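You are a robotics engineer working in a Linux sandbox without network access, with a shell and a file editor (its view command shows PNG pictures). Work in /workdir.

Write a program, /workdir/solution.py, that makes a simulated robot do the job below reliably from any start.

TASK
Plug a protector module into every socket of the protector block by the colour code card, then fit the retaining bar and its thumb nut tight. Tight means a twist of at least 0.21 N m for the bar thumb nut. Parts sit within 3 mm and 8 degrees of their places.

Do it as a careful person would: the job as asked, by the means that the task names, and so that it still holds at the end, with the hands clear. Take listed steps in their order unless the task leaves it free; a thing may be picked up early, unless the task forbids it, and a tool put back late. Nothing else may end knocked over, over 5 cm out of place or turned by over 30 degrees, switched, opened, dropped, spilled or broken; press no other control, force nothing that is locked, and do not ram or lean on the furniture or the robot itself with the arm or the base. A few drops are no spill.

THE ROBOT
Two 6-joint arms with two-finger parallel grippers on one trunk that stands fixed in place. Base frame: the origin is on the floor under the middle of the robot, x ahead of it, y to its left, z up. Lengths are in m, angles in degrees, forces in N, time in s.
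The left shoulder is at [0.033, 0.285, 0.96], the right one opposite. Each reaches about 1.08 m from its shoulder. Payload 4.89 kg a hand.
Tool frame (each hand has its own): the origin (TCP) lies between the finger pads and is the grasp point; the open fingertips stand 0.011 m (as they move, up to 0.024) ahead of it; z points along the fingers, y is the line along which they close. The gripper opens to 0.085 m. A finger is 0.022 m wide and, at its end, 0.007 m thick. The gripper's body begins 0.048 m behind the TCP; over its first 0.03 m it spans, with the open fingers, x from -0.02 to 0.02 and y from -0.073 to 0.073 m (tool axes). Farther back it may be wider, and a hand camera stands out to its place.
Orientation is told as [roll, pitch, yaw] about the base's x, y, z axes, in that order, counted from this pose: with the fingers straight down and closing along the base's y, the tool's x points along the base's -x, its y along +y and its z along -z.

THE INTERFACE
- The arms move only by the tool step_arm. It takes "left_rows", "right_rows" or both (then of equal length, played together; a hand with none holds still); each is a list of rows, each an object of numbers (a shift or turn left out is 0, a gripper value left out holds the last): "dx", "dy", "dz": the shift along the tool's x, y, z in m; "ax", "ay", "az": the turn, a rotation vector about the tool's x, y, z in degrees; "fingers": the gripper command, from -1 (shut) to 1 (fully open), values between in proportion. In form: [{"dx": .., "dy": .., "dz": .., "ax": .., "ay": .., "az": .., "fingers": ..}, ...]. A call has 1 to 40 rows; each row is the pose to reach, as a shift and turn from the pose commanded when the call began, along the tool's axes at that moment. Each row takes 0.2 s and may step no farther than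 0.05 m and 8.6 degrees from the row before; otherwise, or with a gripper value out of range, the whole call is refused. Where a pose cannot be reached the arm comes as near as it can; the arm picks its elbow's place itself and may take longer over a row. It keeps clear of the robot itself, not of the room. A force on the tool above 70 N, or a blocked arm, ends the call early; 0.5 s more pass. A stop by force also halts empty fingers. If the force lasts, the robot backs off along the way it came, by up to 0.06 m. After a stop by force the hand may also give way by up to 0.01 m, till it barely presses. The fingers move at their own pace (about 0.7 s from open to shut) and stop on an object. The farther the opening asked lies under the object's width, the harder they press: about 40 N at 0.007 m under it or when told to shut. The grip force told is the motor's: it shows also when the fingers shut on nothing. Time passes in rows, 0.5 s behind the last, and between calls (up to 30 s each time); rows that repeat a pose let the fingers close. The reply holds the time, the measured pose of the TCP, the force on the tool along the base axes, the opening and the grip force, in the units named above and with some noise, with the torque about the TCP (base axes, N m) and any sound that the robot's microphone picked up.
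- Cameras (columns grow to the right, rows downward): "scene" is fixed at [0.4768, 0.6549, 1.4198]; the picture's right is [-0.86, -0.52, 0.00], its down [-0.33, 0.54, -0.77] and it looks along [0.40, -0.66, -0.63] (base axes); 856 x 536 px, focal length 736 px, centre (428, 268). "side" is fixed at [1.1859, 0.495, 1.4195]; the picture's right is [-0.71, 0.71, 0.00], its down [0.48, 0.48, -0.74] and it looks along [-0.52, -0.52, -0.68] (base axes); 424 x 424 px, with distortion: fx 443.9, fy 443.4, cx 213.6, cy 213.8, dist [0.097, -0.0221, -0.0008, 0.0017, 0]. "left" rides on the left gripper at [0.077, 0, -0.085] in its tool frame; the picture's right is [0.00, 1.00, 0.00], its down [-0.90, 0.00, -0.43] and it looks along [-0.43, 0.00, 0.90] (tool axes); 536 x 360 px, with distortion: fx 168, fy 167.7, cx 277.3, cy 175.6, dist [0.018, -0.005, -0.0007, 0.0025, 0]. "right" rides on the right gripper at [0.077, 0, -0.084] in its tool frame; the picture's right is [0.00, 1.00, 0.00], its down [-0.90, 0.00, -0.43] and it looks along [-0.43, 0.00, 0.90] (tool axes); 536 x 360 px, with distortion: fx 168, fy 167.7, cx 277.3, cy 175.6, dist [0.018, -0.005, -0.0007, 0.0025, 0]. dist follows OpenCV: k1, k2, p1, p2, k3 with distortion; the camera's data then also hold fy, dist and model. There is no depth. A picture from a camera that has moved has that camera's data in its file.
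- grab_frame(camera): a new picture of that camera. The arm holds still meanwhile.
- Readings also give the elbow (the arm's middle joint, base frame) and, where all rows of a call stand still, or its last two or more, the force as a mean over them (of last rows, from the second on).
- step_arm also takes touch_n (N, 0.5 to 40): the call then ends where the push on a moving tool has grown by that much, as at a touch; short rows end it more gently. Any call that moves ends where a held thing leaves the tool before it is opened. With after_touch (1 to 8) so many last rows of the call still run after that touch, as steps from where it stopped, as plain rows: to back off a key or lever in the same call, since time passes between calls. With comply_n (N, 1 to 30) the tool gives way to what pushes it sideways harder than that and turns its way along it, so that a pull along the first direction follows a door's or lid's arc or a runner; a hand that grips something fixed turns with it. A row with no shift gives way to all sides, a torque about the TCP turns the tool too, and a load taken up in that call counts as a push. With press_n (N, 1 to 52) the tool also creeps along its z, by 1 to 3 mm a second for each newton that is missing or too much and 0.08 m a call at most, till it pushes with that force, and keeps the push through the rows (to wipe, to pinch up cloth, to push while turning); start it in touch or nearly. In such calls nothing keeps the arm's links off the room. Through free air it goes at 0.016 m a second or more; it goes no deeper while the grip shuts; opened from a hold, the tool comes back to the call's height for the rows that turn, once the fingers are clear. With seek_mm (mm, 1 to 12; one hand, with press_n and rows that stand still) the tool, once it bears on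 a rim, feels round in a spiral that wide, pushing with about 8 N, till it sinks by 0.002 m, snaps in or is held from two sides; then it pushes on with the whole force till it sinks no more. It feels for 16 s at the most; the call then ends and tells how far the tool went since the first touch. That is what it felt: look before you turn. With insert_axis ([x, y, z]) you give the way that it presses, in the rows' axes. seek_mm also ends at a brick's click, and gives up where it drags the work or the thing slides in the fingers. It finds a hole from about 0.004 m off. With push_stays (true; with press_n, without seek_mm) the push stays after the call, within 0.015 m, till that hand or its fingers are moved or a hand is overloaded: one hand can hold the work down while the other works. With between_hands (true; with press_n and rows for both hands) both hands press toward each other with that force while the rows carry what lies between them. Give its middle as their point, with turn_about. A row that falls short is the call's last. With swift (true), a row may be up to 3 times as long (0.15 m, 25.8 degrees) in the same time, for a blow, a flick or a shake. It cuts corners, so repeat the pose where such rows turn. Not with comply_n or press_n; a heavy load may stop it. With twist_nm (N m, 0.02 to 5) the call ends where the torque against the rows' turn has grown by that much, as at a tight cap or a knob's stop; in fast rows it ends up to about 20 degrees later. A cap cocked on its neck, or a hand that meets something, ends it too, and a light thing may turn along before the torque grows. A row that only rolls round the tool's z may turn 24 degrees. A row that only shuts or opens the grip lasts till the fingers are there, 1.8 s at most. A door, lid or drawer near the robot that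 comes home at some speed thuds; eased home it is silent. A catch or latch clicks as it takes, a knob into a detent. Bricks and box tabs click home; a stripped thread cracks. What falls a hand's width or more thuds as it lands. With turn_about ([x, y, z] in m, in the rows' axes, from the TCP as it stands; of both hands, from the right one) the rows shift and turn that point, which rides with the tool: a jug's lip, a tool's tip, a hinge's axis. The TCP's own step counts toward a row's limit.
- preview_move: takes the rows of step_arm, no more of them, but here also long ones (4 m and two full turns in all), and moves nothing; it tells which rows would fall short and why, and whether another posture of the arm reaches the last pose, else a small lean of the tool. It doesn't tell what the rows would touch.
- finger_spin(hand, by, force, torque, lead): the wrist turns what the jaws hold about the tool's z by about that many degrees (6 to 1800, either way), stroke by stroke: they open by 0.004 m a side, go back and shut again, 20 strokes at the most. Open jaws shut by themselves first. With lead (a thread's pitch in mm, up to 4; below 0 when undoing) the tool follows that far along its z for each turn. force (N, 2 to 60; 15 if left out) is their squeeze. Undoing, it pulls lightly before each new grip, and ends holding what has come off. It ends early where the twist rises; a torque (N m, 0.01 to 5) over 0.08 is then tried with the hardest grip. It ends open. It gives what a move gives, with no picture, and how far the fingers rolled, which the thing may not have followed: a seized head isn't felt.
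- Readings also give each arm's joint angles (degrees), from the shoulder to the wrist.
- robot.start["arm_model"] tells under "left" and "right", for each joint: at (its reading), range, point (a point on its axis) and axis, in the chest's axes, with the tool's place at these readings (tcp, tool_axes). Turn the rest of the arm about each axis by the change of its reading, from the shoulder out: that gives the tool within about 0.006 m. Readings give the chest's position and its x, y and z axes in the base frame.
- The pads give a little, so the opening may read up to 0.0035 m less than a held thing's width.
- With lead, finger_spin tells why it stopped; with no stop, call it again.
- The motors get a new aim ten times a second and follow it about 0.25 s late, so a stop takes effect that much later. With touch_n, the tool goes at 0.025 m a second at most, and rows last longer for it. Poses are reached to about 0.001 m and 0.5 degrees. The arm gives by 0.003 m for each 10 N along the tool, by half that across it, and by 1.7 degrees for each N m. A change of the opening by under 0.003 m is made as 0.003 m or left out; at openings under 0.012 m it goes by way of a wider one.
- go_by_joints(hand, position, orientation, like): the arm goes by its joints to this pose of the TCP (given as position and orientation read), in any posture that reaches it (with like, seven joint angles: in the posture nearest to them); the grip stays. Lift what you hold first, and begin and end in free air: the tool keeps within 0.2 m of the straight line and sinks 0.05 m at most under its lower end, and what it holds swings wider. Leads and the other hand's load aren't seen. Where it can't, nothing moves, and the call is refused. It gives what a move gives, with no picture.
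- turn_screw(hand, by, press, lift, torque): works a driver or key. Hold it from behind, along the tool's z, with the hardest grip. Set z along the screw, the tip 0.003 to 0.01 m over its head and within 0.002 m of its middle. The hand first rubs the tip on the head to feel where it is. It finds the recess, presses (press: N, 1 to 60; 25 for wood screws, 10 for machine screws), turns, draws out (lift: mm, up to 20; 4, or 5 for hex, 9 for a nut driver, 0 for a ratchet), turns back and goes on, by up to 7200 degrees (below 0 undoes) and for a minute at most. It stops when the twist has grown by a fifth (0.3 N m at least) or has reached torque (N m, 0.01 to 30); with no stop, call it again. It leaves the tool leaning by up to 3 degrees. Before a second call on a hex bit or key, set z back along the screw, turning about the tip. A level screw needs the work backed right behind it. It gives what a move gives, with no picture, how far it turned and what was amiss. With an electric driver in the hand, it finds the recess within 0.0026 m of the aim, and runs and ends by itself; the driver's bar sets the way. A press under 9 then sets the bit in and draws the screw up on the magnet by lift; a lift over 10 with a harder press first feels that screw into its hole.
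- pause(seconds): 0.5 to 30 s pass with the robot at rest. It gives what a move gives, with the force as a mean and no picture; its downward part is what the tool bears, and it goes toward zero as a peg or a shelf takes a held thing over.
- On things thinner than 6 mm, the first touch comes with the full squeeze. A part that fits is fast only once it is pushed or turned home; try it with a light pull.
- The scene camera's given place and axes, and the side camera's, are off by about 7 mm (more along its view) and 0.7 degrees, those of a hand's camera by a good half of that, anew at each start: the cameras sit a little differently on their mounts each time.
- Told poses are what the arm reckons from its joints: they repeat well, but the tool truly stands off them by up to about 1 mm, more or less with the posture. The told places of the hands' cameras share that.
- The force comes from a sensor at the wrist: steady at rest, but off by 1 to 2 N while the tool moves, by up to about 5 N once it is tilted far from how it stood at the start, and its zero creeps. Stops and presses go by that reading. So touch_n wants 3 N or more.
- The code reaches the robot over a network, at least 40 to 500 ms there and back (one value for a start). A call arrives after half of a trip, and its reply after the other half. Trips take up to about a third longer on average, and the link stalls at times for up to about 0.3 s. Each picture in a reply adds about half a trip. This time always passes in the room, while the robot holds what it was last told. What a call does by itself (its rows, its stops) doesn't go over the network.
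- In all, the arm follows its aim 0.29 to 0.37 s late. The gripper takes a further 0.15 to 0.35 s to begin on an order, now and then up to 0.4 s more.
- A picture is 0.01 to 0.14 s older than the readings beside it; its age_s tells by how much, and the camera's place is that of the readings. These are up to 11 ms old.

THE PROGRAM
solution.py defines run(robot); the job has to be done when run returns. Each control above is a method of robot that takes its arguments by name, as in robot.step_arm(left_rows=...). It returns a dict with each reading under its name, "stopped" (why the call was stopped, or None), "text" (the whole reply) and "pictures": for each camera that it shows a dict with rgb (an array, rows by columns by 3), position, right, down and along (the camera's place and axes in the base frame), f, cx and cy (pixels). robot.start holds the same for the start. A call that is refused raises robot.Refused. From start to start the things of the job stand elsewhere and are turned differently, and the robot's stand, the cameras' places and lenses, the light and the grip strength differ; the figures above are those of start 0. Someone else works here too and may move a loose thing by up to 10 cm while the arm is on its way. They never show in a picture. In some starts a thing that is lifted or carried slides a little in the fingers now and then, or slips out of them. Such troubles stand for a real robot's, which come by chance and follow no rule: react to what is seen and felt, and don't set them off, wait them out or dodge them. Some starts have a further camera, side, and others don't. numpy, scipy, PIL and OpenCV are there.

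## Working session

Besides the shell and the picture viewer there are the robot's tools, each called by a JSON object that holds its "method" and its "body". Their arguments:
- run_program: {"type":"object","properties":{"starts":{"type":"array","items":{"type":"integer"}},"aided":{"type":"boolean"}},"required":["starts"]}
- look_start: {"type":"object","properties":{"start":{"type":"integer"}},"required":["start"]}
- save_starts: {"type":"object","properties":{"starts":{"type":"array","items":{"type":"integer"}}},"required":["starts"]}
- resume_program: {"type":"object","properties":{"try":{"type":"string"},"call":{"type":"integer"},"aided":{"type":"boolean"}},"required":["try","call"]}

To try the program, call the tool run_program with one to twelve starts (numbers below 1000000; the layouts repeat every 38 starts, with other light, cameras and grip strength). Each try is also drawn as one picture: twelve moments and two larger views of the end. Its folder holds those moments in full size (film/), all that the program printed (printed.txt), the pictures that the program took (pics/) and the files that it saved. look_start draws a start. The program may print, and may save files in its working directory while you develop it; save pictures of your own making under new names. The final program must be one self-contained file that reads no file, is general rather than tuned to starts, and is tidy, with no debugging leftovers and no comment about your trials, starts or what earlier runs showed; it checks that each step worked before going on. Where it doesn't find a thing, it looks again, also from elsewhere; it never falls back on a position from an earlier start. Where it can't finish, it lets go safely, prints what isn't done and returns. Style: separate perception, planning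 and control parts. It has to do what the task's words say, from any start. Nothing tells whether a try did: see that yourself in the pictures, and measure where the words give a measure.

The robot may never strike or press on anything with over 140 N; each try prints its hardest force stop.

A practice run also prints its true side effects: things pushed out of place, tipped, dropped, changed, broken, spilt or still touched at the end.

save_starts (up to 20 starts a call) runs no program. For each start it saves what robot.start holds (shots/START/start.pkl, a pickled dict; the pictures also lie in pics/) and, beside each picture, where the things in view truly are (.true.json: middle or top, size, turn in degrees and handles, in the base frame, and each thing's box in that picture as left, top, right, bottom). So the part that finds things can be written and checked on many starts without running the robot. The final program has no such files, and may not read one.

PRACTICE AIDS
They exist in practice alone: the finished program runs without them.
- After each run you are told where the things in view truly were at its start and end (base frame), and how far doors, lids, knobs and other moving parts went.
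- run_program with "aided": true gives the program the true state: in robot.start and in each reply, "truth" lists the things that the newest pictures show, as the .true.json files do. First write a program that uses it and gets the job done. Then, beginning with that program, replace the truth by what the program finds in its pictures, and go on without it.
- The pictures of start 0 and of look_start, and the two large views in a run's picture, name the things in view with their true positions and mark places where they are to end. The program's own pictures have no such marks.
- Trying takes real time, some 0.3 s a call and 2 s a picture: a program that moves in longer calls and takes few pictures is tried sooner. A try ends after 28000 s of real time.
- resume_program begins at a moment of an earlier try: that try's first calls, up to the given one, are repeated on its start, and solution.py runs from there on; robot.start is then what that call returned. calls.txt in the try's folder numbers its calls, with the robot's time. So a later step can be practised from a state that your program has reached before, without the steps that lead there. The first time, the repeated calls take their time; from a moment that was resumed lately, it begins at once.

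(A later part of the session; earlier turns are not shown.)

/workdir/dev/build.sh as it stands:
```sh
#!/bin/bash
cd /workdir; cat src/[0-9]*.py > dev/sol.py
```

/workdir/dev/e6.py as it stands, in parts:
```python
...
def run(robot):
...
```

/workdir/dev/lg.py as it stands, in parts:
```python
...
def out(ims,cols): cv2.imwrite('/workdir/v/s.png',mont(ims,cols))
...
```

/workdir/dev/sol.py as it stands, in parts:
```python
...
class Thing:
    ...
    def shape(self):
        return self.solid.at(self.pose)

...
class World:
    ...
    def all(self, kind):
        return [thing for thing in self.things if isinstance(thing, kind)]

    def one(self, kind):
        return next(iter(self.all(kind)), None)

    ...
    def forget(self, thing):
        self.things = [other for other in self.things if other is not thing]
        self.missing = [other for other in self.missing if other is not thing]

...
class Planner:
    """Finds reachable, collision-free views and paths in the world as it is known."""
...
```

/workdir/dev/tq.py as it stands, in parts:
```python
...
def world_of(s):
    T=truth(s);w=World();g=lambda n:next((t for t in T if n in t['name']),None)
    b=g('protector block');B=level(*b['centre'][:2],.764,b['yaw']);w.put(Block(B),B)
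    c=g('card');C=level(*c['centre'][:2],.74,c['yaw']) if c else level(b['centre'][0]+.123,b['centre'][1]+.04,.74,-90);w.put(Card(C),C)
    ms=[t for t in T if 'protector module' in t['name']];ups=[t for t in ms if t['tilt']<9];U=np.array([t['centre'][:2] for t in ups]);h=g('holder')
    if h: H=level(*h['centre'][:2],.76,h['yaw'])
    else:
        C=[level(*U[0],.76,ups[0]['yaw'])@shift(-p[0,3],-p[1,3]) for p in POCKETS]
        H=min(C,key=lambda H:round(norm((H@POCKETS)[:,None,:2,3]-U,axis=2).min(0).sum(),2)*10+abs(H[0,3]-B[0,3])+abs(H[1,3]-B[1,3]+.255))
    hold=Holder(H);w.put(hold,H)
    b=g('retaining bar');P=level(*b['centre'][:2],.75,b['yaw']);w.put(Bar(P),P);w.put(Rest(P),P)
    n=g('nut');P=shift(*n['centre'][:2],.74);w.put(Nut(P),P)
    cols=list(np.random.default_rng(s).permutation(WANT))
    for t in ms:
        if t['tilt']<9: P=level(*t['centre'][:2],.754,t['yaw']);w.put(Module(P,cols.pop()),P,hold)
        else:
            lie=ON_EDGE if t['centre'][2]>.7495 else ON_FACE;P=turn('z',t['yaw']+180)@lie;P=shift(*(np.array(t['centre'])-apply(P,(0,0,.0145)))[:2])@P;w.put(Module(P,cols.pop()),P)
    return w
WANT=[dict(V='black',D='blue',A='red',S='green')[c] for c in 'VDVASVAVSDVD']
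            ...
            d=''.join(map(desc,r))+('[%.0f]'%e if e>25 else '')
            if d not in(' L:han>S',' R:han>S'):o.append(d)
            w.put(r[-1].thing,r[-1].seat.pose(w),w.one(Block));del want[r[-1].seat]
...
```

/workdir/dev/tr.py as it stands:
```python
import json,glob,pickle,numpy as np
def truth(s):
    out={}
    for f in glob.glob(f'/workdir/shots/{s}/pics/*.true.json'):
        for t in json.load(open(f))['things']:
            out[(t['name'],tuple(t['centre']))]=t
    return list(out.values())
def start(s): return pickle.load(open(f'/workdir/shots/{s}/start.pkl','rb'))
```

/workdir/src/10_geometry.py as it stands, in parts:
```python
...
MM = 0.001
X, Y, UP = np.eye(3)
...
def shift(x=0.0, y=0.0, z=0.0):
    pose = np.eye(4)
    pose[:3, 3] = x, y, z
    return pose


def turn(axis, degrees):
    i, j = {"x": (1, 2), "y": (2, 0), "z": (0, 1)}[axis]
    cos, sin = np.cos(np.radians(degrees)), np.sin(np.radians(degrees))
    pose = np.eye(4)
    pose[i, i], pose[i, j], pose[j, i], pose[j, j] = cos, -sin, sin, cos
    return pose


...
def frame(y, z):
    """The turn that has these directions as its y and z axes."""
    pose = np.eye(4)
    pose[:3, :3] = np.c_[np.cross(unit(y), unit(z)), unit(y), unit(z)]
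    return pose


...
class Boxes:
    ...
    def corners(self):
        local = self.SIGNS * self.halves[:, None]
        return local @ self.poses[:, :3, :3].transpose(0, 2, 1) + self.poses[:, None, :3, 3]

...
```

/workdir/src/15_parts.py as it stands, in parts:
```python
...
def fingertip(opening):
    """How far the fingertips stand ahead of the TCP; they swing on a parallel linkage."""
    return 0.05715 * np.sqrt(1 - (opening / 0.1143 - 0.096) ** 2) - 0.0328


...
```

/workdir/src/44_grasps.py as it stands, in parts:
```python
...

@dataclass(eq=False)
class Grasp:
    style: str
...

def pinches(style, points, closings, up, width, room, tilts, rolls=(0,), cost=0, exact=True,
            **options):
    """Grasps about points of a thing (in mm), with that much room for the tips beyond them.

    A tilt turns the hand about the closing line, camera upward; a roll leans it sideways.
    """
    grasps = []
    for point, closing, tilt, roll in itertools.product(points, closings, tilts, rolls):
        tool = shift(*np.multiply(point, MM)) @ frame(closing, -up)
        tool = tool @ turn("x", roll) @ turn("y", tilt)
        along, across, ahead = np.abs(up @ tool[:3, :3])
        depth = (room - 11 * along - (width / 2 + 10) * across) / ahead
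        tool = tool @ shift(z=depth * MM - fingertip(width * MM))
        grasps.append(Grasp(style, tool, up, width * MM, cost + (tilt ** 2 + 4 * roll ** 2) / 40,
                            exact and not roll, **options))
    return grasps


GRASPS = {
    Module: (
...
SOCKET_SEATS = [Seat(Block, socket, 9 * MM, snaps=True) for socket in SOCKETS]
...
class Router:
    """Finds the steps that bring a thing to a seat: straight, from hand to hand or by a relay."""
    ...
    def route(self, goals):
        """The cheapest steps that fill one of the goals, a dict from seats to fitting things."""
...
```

```bash
cd /workdir/dev; sed -i "s/(0,0,.0145)))\[:2\])@P/(0,0,.0145)))[:2],.74)@P/" tq.py; (python3 tq.py 'range(0,19)' > /tmp/a.txt &  python3 tq.py 'range(19,38)' > /tmp/b.txt; wait); cat /tmp/a.txt /tmp/b.txt | sed 's/ [LR]:han[+-][12]0>S |//g'
```

```text
0 14s  R:sho>shelf R:edg L:han>S | R:sho>shelf R:edg R:sho>shelf R:edg R:sho-10>shelf R:edg R:end>S | R:hea-10>S
1 10s  R:edg L:han>S | R:edg L:han>S | R:sho>shelf R:edg R:sho>shelf R:edg R:sho>shelf R:edg R:end>S | R:hea>S
2 6s  R:edg L:han>S | L:han-30>S | R:edg R:sho-10>shelf R:edg L:han>S | L:sho-10>shelf R:edg R:end+24>S[25] | L:hea-20>S
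3 6s  L:han-30>S | R:han-10>S[27] | R:edg L:han>S | R:edg R:sho>shelf R:edg R:end>S | R:hea-10>S
4 12s  R:edg L:han>S | R:edg R:sho>shelf R:edg R:sho>shelf R:edg R:sho>shelf R:edg R:end>S | R:hea-10>S
5 6s  L:han-30>S | R:edg-11 L:han>S | R:edg R:han>P R:edg>shelf R:edg R:end+12>S | R:hea-10>S
6 4s  L:han-30>S | R:edg L:han>S | L:han+40>S | R:han-20>P L:han>S | R:edg R:han-20>PNO ROUTE [('green module', array([0.93, 0.05, 0.75])), ('black module', array([ 0.96, -0.02,  0.75]))] | R:end+14r18>shelf L:end>S | R:hea-30>S
7 4s  R:edg R:edg R:end>S | L:hea>S
8 5s  R:edg L:han>S | R:edg R:sho>shelf R:edg R:end>S | R:hea>S
9 3s  R:sho>shelf R:edg R:end>S | L:hea-20>S
10 3s  R:edg L:han>S | R:han-30>S | R:fac R:han>P R:end+12>S | R:hea-10>S
11 7s  R:han-30>S | L:han-30>S | R:edg L:han>S | R:han-30>S | R:han+40>S | R:edg R:han-10>P R:han-20>P R:han-30>P L:edg-11 R:han>P R:endr18>shelf L:end+12>S | R:hea-30>S
12 4s  R:han-30>S | L:han+40>S | R:edg R:han>P R:sho+10>shelf R:edg R:end+12>S | R:hea-10>S
13 7s  R:edg L:han>S | L:han+30>S | R:edg L:han>S[31] | R:sho>shelf R:edg R:end-25>shelf R:edg R:end+24>S | R:hea-20>S
14 9s  R:edg L:han>S | R:sho>shelf R:edg R:sho>shelf R:edg R:sho-10>shelf R:edg L:han-10>S[67] | R:end>S | R:hea-10>S
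15 11s  L:han-30>S | L:han-30>S | R:edg L:han-10>S[66] | R:sho>shelf R:edg R:sho>shelf R:edg R:end+12>S | R:hea-10>S
16 6s  L:han-30>S | R:sho>shelf R:edg R:sho-10>shelf R:edg R:endr10>shelf L:end>S | L:hea-20>S
17 5s  R:han-30>S | L:han-30>S | R:edg L:han>S | R:han+30>S | R:han+40>S | R:han>P R:han-10>P R:han-20>P R:sho-10>shelf R:edgNO ROUTE [('red module', array([ 0.95, -0.05,  0.75]))] | R:end+15r10>shelf R:end+12>S | R:hea-20>S
18 5s  R:fac L:han>S | R:edg R:sho>shelf R:edg R:end>S | R:hea-10>S
19 3s  L:han-30>S[26] | L:han+40>S | L:han+40>S[28] | R:edg L:han>S[40] |NO ROUTE [('black module', array([ 0.97, -0.  ,  0.75])), ('green module', array([ 0.96, -0.05,  0.75]))] | R:end+14r18>shelf L:end-12>S | L:hea-30>S[26]
20 6s  R:han-30>S | R:edg L:han>S[40] | R:sho-10>shelf R:edg R:end-25>shelf R:edgNO ROUTE [('black module', array([ 0.91, -0.11,  0.75]))] | R:end+24>S | R:hea-30>S
21 5s  L:han-30>S | L:han-30>S | L:han+30>S | R:edg-22 L:han>S | R:han-30>P R:sho>shelf R:edgNO ROUTE [('red module', array([ 0.96, -0.06,  0.75]))] | R:end+14r18>shelf L:end>S | L:hea-20>S
22 8s  R:edg L:han>S | R:edg R:edg>shelf R:edg R:sho>shelf R:edgNO ROUTE [('red module', array([ 0.7 , -0.1 ,  0.75]))] | R:end>S | R:hea>S
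23 6s  R:edg L:han>S | R:edg R:edg-11 R:sho>shelf R:edg R:end>S | R:hea>S
24 7s  R:han-30>S | L:han-30>S | R:han+40>S | R:han+40>S | R:edg L:han>S | R:fac R:han+40>S | R:han-10>P R:han-10>P R:sho>shelf R:edg R:endr18>shelf R:end+12>S | R:hea-20>S
25 3s  R:edg+11 L:han>S | R:edg R:end>S | R:hea-10>S
26 5s  R:edg L:han>S | L:han+30>S | R:han-30>P L:han>S | L:han+40>S[39] | L:end>shelf R:edg-11 L:han>S |NO ROUTE [('black module', array([0.93, 0.09, 0.75])), ('green module', array([ 0.96, -0.02,  0.75]))] | R:end+14r18>shelf L:end>S | L:hea-30>S
27 6s  R:han-30>S | R:edg L:han>S | R:han+30>S | L:han-30>S | R:han-30>S | R:han+40>S | R:han-20>P L:han-30>S | R:han>P L:han+30>S | R:facr14>shelf R:fac R:edg-11r-14>shelf R:edg L:han>S[30] | R:endr18>shelf L:end+12>S | R:hea-20>S
28 3s  L:han-30>S | R:edgNO ROUTE [('black module', array([ 0.89, -0.19,  0.75]))] | R:end>S | R:hea-10>S
29 16s  R:edg L:han>S | R:edg-22 L:han>S[39] | L:sho>shelf R:edg L:sho>shelf R:edg R:sho>shelf R:edg L:end>S | L:hea>S
30 10s  R:han-30>S | L:han-30>S | R:han+40>S | R:han-20>P R:sho>shelf R:edg L:han>S | R:sho>shelf R:edg L:han>S | R:sho-10>shelf R:edg L:edg-22>shelf R:edg L:han-10>S[42] | R:end+14r18>shelf L:end>S | R:hea-30>S
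31 6s  R:han-30>S | L:han-30>S | R:fac L:han>S | R:han+40>S | L:han+40>S | R:han+40>S[27] | R:han>P L:sho-10>shelf R:edg R:sho-10>shelf R:edg R:end+15r10>shelf L:end>S | R:hea-30>S
32 4s  L:han+30>S | R:edg R:edg R:end+15r10>shelf L:end>S | L:hea-20>S
33 12s  R:han-30>S | L:han-30>S | R:han-30>S | R:han+40>S | R:han-20>P R:sho>shelf R:edg L:han>S | R:edg R:sho-10>shelf R:edg L:han>S | R:sho-10>shelf R:edg R:end-15>shelf R:edg R:end+15r10>shelf R:end+12>S | R:hea-20>S
34 5s  R:han-30>S | L:han+40>S | R:edg L:han>S | R:han+40>S | L:han+40>S[25] | R:han>P R:han-10>P R:han-10>P R:sho>shelf R:edg R:endr18>shelf L:end+12>S | R:hea-20>S
35 11s  L:han-30>S | R:han+40>S | L:han+40>S | L:han+40>S | R:edg R:han-20>P L:han>S | R:edg>shelf R:edg R:sho>shelf R:edg R:sho>shelf R:edg R:end+15r10>shelf L:end>S | L:hea-30>S
36 9s  R:han-30>S | R:han-30>S | R:han+40>S | R:han-20>S[44] | L:han+40>S | R:sho-10>shelf R:edg R:end-15>shelf R:edg R:sho>shelf R:edg L:han-10>S[45] | R:end+15r10>shelf R:end+12>S | R:hea-20>S
37 5s  R:han-30>S | L:han-30>S | R:edg L:han>S | L:han-30>S | L:han+40>S | R:han+40>S | R:han+40>S | R:han-10>P R:edg L:han-10>S[40] | R:han-30>P R:end+15r10>shelf R:end+24>S | R:hea-30>S
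```

```bash
cd /workdir/dev; cat > tv.py <<'EOF'
from tq import *
ims=[]
for s in eval(sys.argv[1]):
    w=world_of(s);H=w.one(Holder).place;im=np.full((500,480,3),255,np.uint8);k=1400
    f=lambda p:np.round(np.c_[240-(p[:,1]-H[1])*k,290-(p[:,0]-H[0])*k]*16).astype(np.int32)
    for t in w.things:
        for C in t.shape().corners():
            cv2.polylines(im,[cv2.convexHull(f(C))],True,(0,0,255) if isinstance(t,Module) and t.support is None else (0,120,200) if isinstance(t,Rest) else (0,0,0),1,cv2.LINE_AA,4)
    cv2.putText(im,'%d (%.2f %.2f)'%(s,*H[:2]),(5,490),0,.6,(255,0,0),2);ims.append(im)
out(ims,4)
EOF
python3 tv.py '[6,17,19,20,21,22,26,28]'
```

```text
(no output)
```

View /workdir/v/s.png

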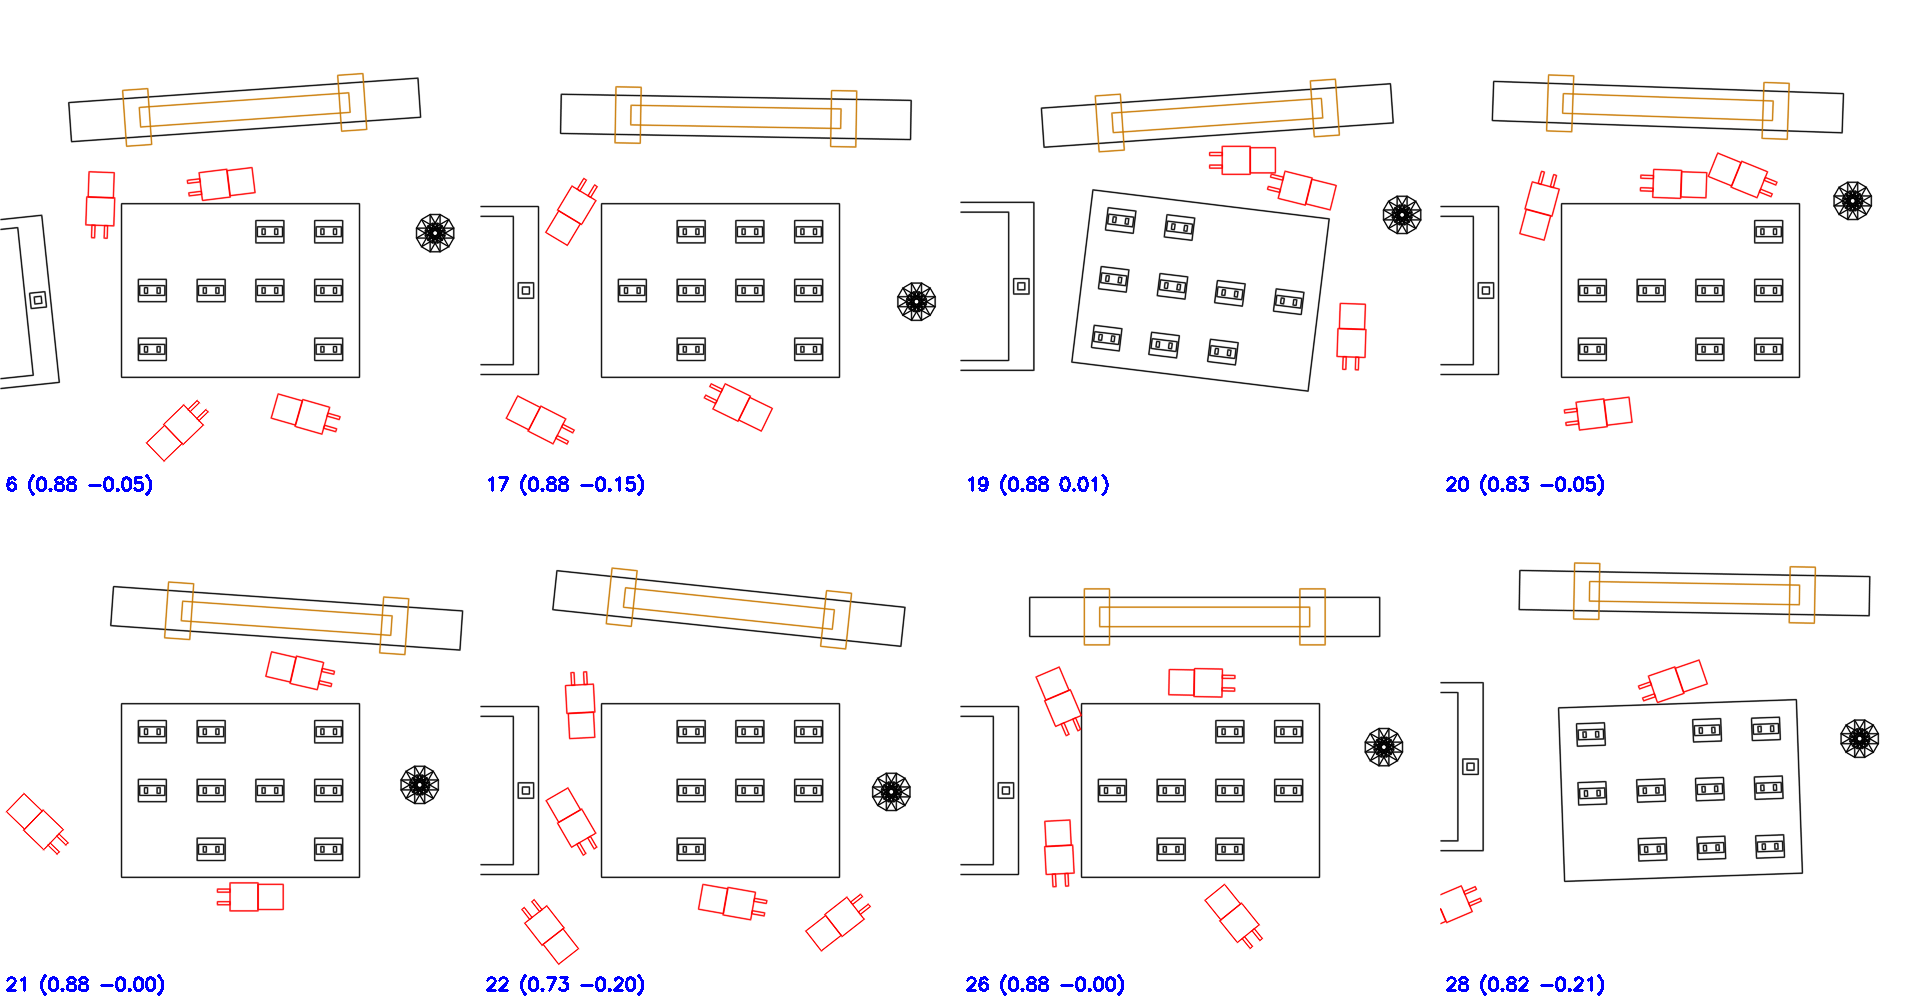

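```bash
cd /workdir; python3 - <<'EOF'
p='src/44_grasps.py';s=open(p).read()
a=s.index('GRASPS = {');b=s.index('    Bar: (\n')
s=s[:a]+'''LEANS = (0, -10, 10, -20, 20)
LIGHTLY = dict(exact=False, squeeze=4.5 * MM)
GRASPS = {
    Module: (
        pinches("handle", (0, 0, 30), [Y], UP, 7, 10, range(-30, 51, 10), lands=True)
        + pinches("edges", (0, 0, 6), [X, -X], Y, 20, 6, LEANS, (0, -5, 5))
        + pinches("edges", (0, 0, 10), [X, -X], Y, 20, 6.5, LEANS, (0, -7, 7, -13, 13),
                  (0, -14, 14), exact=False)
        + pinches("faces", (0, 0, 6), [Y, -Y], X, 16, 8, LEANS, (0, -5, 5), (0, -14, 14))
        + pinches("tab", (0, 0, 34), [X, -X], Y, 18, 6, LEANS, cost=15, exact=False)
        + pinches("tab", (0, 0, 34), [Y, -Y], X, 7, 8, LEANS, cost=15, exact=False)
        + pinches("shoulder", (0, 6, 10), [UP, -UP], Y, 20, 2.5, LEANS, (0, -5, 5, -10, 10),
                  cost=20, lands=True, **LIGHTLY)
        + pinches("ends", (0, 0, 14.5), [UP, -UP], Y, 47, 6, LEANS + (30,), (0, -5, 5, -10, 10),
                  cost=20, **LIGHTLY)
        + pinches("ends", (0, 0, 14.5), [UP, -UP], X, 47, 8, LEANS + (30,), (0, -7, 7),
                  cost=20, **LIGHTLY)),
'''+s[b:]
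a=s.index('def pinches');b=s.index('LEANS = ')
s=s[:a]+'''def pinches(style, point, closings, up, width, room, tilts, offsets=(0,), rolls=(0,), cost=0,
            exact=True, **options):
    """Grasps about a point of a thing, with that much room for the tips beyond it (in mm).

    A tilt turns the hand about the closing line, camera upward, and a roll leans it along that
    line. An offset moves the hand across the closing line.
    """
    grasps = []
    for closing, tilt, offset, roll in itertools.product(closings, tilts, offsets, rolls):
        tool = (shift(*np.multiply(point, MM)) @ frame(closing, -up) @ shift(offset * MM)
                @ turn("x", roll) @ turn("y", tilt))
        along, across, ahead = np.abs(up @ tool[:3, :3])
        depth = (room - 11 * along - (width / 2 + 10) * across) / ahead
        grasps.append(Grasp(style, tool @ shift(z=depth * MM - fingertip(width * MM)), up,
                            width * MM, cost + tilt ** 2 / 40 + roll ** 2 / 10 + offset ** 2 / 10,
                            exact and not roll, **options))
    return grasps


'''+s[b:]
a=s.index('    Bar: (\n');b=s.index('@dataclass(eq=False)\nclass Seat')
s=s[:a]+'''    Bar: (
        pinches("end", (111, 0, 3), [Y], UP, 28, 8, range(-24, 49, 12))
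        + pinches("end", (111, 0, 3), [Y], UP, 28, 2, (0, 8), cost=20)
        + pinches("end", (111, 0, 3), [Y, -Y], UP, 28, 11, (0, -15, 15), rolls=(-18, -10, 10, 18))),
    Nut: pinches("head", (0, 0, 19.5), [Y], UP, 27.5, 10, range(-30, 41, 10)),
}
SPINNING_GRASP, = pinches("head", (0, 0, 19.5), [Y], UP, 27.5, 6, [0])


'''+s[b:]
open(p,'w').write(s)
EOF
cd dev; ./build.sh; python3 - <<'EOF'
s=open('tq.py').read()
s=s.replace("if d not in(' L:han>S',' R:han>S'):o.append(d)","if 'shelf' in d or e>25:o.append(d)")
open('tq.py','w').write(s)
EOF
(python3 tq.py 'range(0,19)' > /tmp/a.txt &  python3 tq.py 'range(19,38)' > /tmp/b.txt; wait); cat /tmp/a.txt /tmp/b.txt | sed 's/ [LR]:edg L:han>S//g'
```

```text
0 39s  L:tab>shelf | R:tab>shelf R:edg L:han-10>S | R:sho>shelf R:edg L:han-10>S | R:sho>shelf R:edg L:han-10>S
1 29s  R:sho>shelf R:edg L:han+10>S | R:sho>shelf R:edg L:han-10>S | R:sho>shelf R:edg L:han-10>S
2 16s  R:end-10>shelf | L:sho-10>shelf R:edg L:han+10>S | R:end+24>S[25]
3 12s  R:han-10>S[27] | R:sho>shelf R:edg L:han-10>S
4 32s  R:sho>shelf R:edg L:han-10>S | R:sho>shelf R:edg L:han-10>S | R:sho-10>shelf R:edg L:han-10>S
5 13s  R:tab>shelf R:edg L:han-10>S
6 15s  L:tab-20>shelf R:edg L:han-10>S | R:sho-20>shelf R:edg L:han-10>S | R:end+14r18>shelf L:end>S
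7 7s 
8 11s  R:sho>shelf R:edg L:han+10>S
9 6s  R:sho>shelf R:edg L:han-10>S
10 5s 
11 15s  R:endr18>shelf L:end+12>S
12 10s  R:sho+10>shelf R:edg L:han-10>S
13 19s [31] | R:tab>shelf R:edg L:han-10>S | R:sho-20>shelf R:edg L:han-10>S
14 34s  R:sho>shelf R:edg L:han-10>S | R:sho>shelf R:edg L:han-10>S | R:sho-10>shelf R:edg L:han-10>S
15 33s  R:edg L:han-10>S[66] | R:sho>shelf R:edg L:han-10>S | R:sho>shelf R:edg L:han-10>S
16 16s  R:tab>shelf R:edg L:han-10>S | R:sho-10>shelf R:edg L:han-10>S | R:endr10>shelf L:end>S
17 17s  R:sho>shelf R:edg L:han-10>S | R:sho-20>shelf R:edg L:han-10>S | R:end+15r10>shelf R:end+12>S
18 11s  R:sho>shelf R:edg L:han-10>S
19 12s  L:han-30>S[26] | L:han+40>S[28] |[40] | R:sho-20>shelf R:edg L:han+10>S | R:end-20>shelf R:edg L:han+10>S | R:end+14r18>shelf L:end-12>S | L:hea-30>S[26]
20 27s [40] | R:sho-10>shelf R:edg L:han-10>S | R:end-20>shelf R:edg L:han-10>S | R:sho-10>shelf R:edg L:han-10>S
21 15s  R:sho>shelf R:edg L:han-10>S | R:sho-20>shelf R:edg L:han-10>S[30] | R:end+14r18>shelf L:end>S
22 22s  R:edg>shelf R:edg L:han-10>S | R:sho>shelf R:edg L:han-10>S |NO ROUTE [('red module', array([ 0.7 , -0.1 ,  0.75]))]
23 13s  R:sho>shelf R:edg L:han+10>S
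24 17s  R:sho>shelf R:edg L:han-10>S | R:endr18>shelf R:end+12>S
25 6s 
26 19s  L:han+40>S[39] | L:end-10>shelf | L:tab-20>shelf R:edg L:han-10>S | L:end+30>shelf R:edg L:han-10>S | R:end+14r18>shelf L:end>S
27 11s  R:sho-20>shelf | R:facr14>shelf R:fac L:han-10>S | R:endr18>shelf L:end+12>S
28 8s  R:sho>shelf R:edg L:han-10>S
29 44s  R:edg-20 L:han>S[42] | L:sho>shelf R:edg L:han-10>S | L:sho>shelf R:edg L:han-10>S | R:sho>shelf R:edg L:han+10>S
30 24s  R:tab-10>shelf | R:sho>shelf | R:sho>shelf R:edg L:han-10>S | R:edg-19r14>shelf R:edg L:han-10>S | R:end+14r18>shelf L:end>S
31 17s  R:han+40>S[27] | R:sho>shelf R:edg L:han-10>S | R:end-10>shelf R:edg L:han-10>S | R:end+15r10>shelf L:end>S
32 8s  R:end+15r10>shelf L:end>S
33 34s  R:sho>shelf | R:sho-10>shelf | R:sho>shelf R:edg L:han-10>S | R:sho-20>shelf R:edg L:han-10>S | R:end+15r10>shelf R:end+12>S
34 12s  L:han+40>S[25] | R:sho>shelf R:edg L:han-10>S | R:endr18>shelf L:end+12>S
35 32s  R:sho>shelf R:edg L:han-10>S | R:tab>shelf R:edg L:han-10>S | R:sho>shelf R:edg L:han-10>S | R:end+15r10>shelf L:end>S
36 21s  R:han-20>S[44] | R:sho-10>shelf R:edg L:han-10>S | R:sho-20>shelf R:edg L:han-10>S | R:sho>shelf R:edg L:han-10>S[45] | R:end+15r10>shelf R:end+12>S
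37 10s  R:edg L:han-10>S[40] | R:end+15r10>shelf R:end+24>S
```

```bash
cd /workdir; sed -i 's/pinches("tab", (0, 0, 34), \[X, -X\], Y, 18, 6,/pinches("tab", (0, 0, 34), [X, -X], Y, 18, 3,/' src/44_grasps.py; cd dev; ./build.sh; python3 tq.py '[22]'; cat > t.py <<'EOF'
from tq import *
import cProfile,pstats
w=world_of(0);R=Router(Planner(start(0),w,{}))
for m in w.all(Module):
    if m.support: w.forget(m)
g={k:[t for t in w.things if t.name==c+' module'] for k,c in zip(SOCKET_SEATS,WANT)}
cProfile.run('r=R.route(g)','/tmp/p');pstats.Stats('/tmp/p').sort_stats('cumtime').print_stats(14)
EOF
python3 t.py | tail -22
```

```text
22 22s  R:edg>shelf R:edg L:han-10>S | R:sho>shelf R:edg L:han-10>S |NO ROUTE [('red module', array([ 0.7 , -0.1 ,  0.75]))]
         22688304 function calls in 13.875 seconds

   Ordered by: cumulative time
   List reduced from 132 to 14 due to restriction <14>

   ncalls  tottime  percall  cumtime  percall filename:lineno(function)
        1    0.000    0.000   13.883   13.883 {built-in method builtins.exec}
        1    0.025    0.025   13.883   13.883 <string>:1(<module>)
        1    0.150    0.150   13.858   13.858 /workdir/dev/sol.py:1350(route)
    26742    0.050    0.000   13.273    0.000 /workdir/dev/sol.py:1394(effort)
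    26726    0.377    0.000   13.072    0.000 /workdir/dev/sol.py:1407(access)
   211672    0.244    0.000    4.469    0.000 /workdir/dev/sol.py:108(__add__)
    18296    0.013    0.000    4.326    0.000 /workdir/dev/sol.py:1019(shapes)
    18324    0.014    0.000    4.315    0.000 /workdir/dev/sol.py:168(union)
    18324    0.101    0.000    4.258    0.000 {built-in method builtins.sum}
     8992    0.099    0.000    3.992    0.000 /workdir/dev/sol.py:1022(obstacles)
    22404    0.239    0.000    3.808    0.000 /workdir/dev/sol.py:1124(strain)
    22404    1.035    0.000    3.566    0.000 /workdir/dev/sol.py:1090(joints)
```

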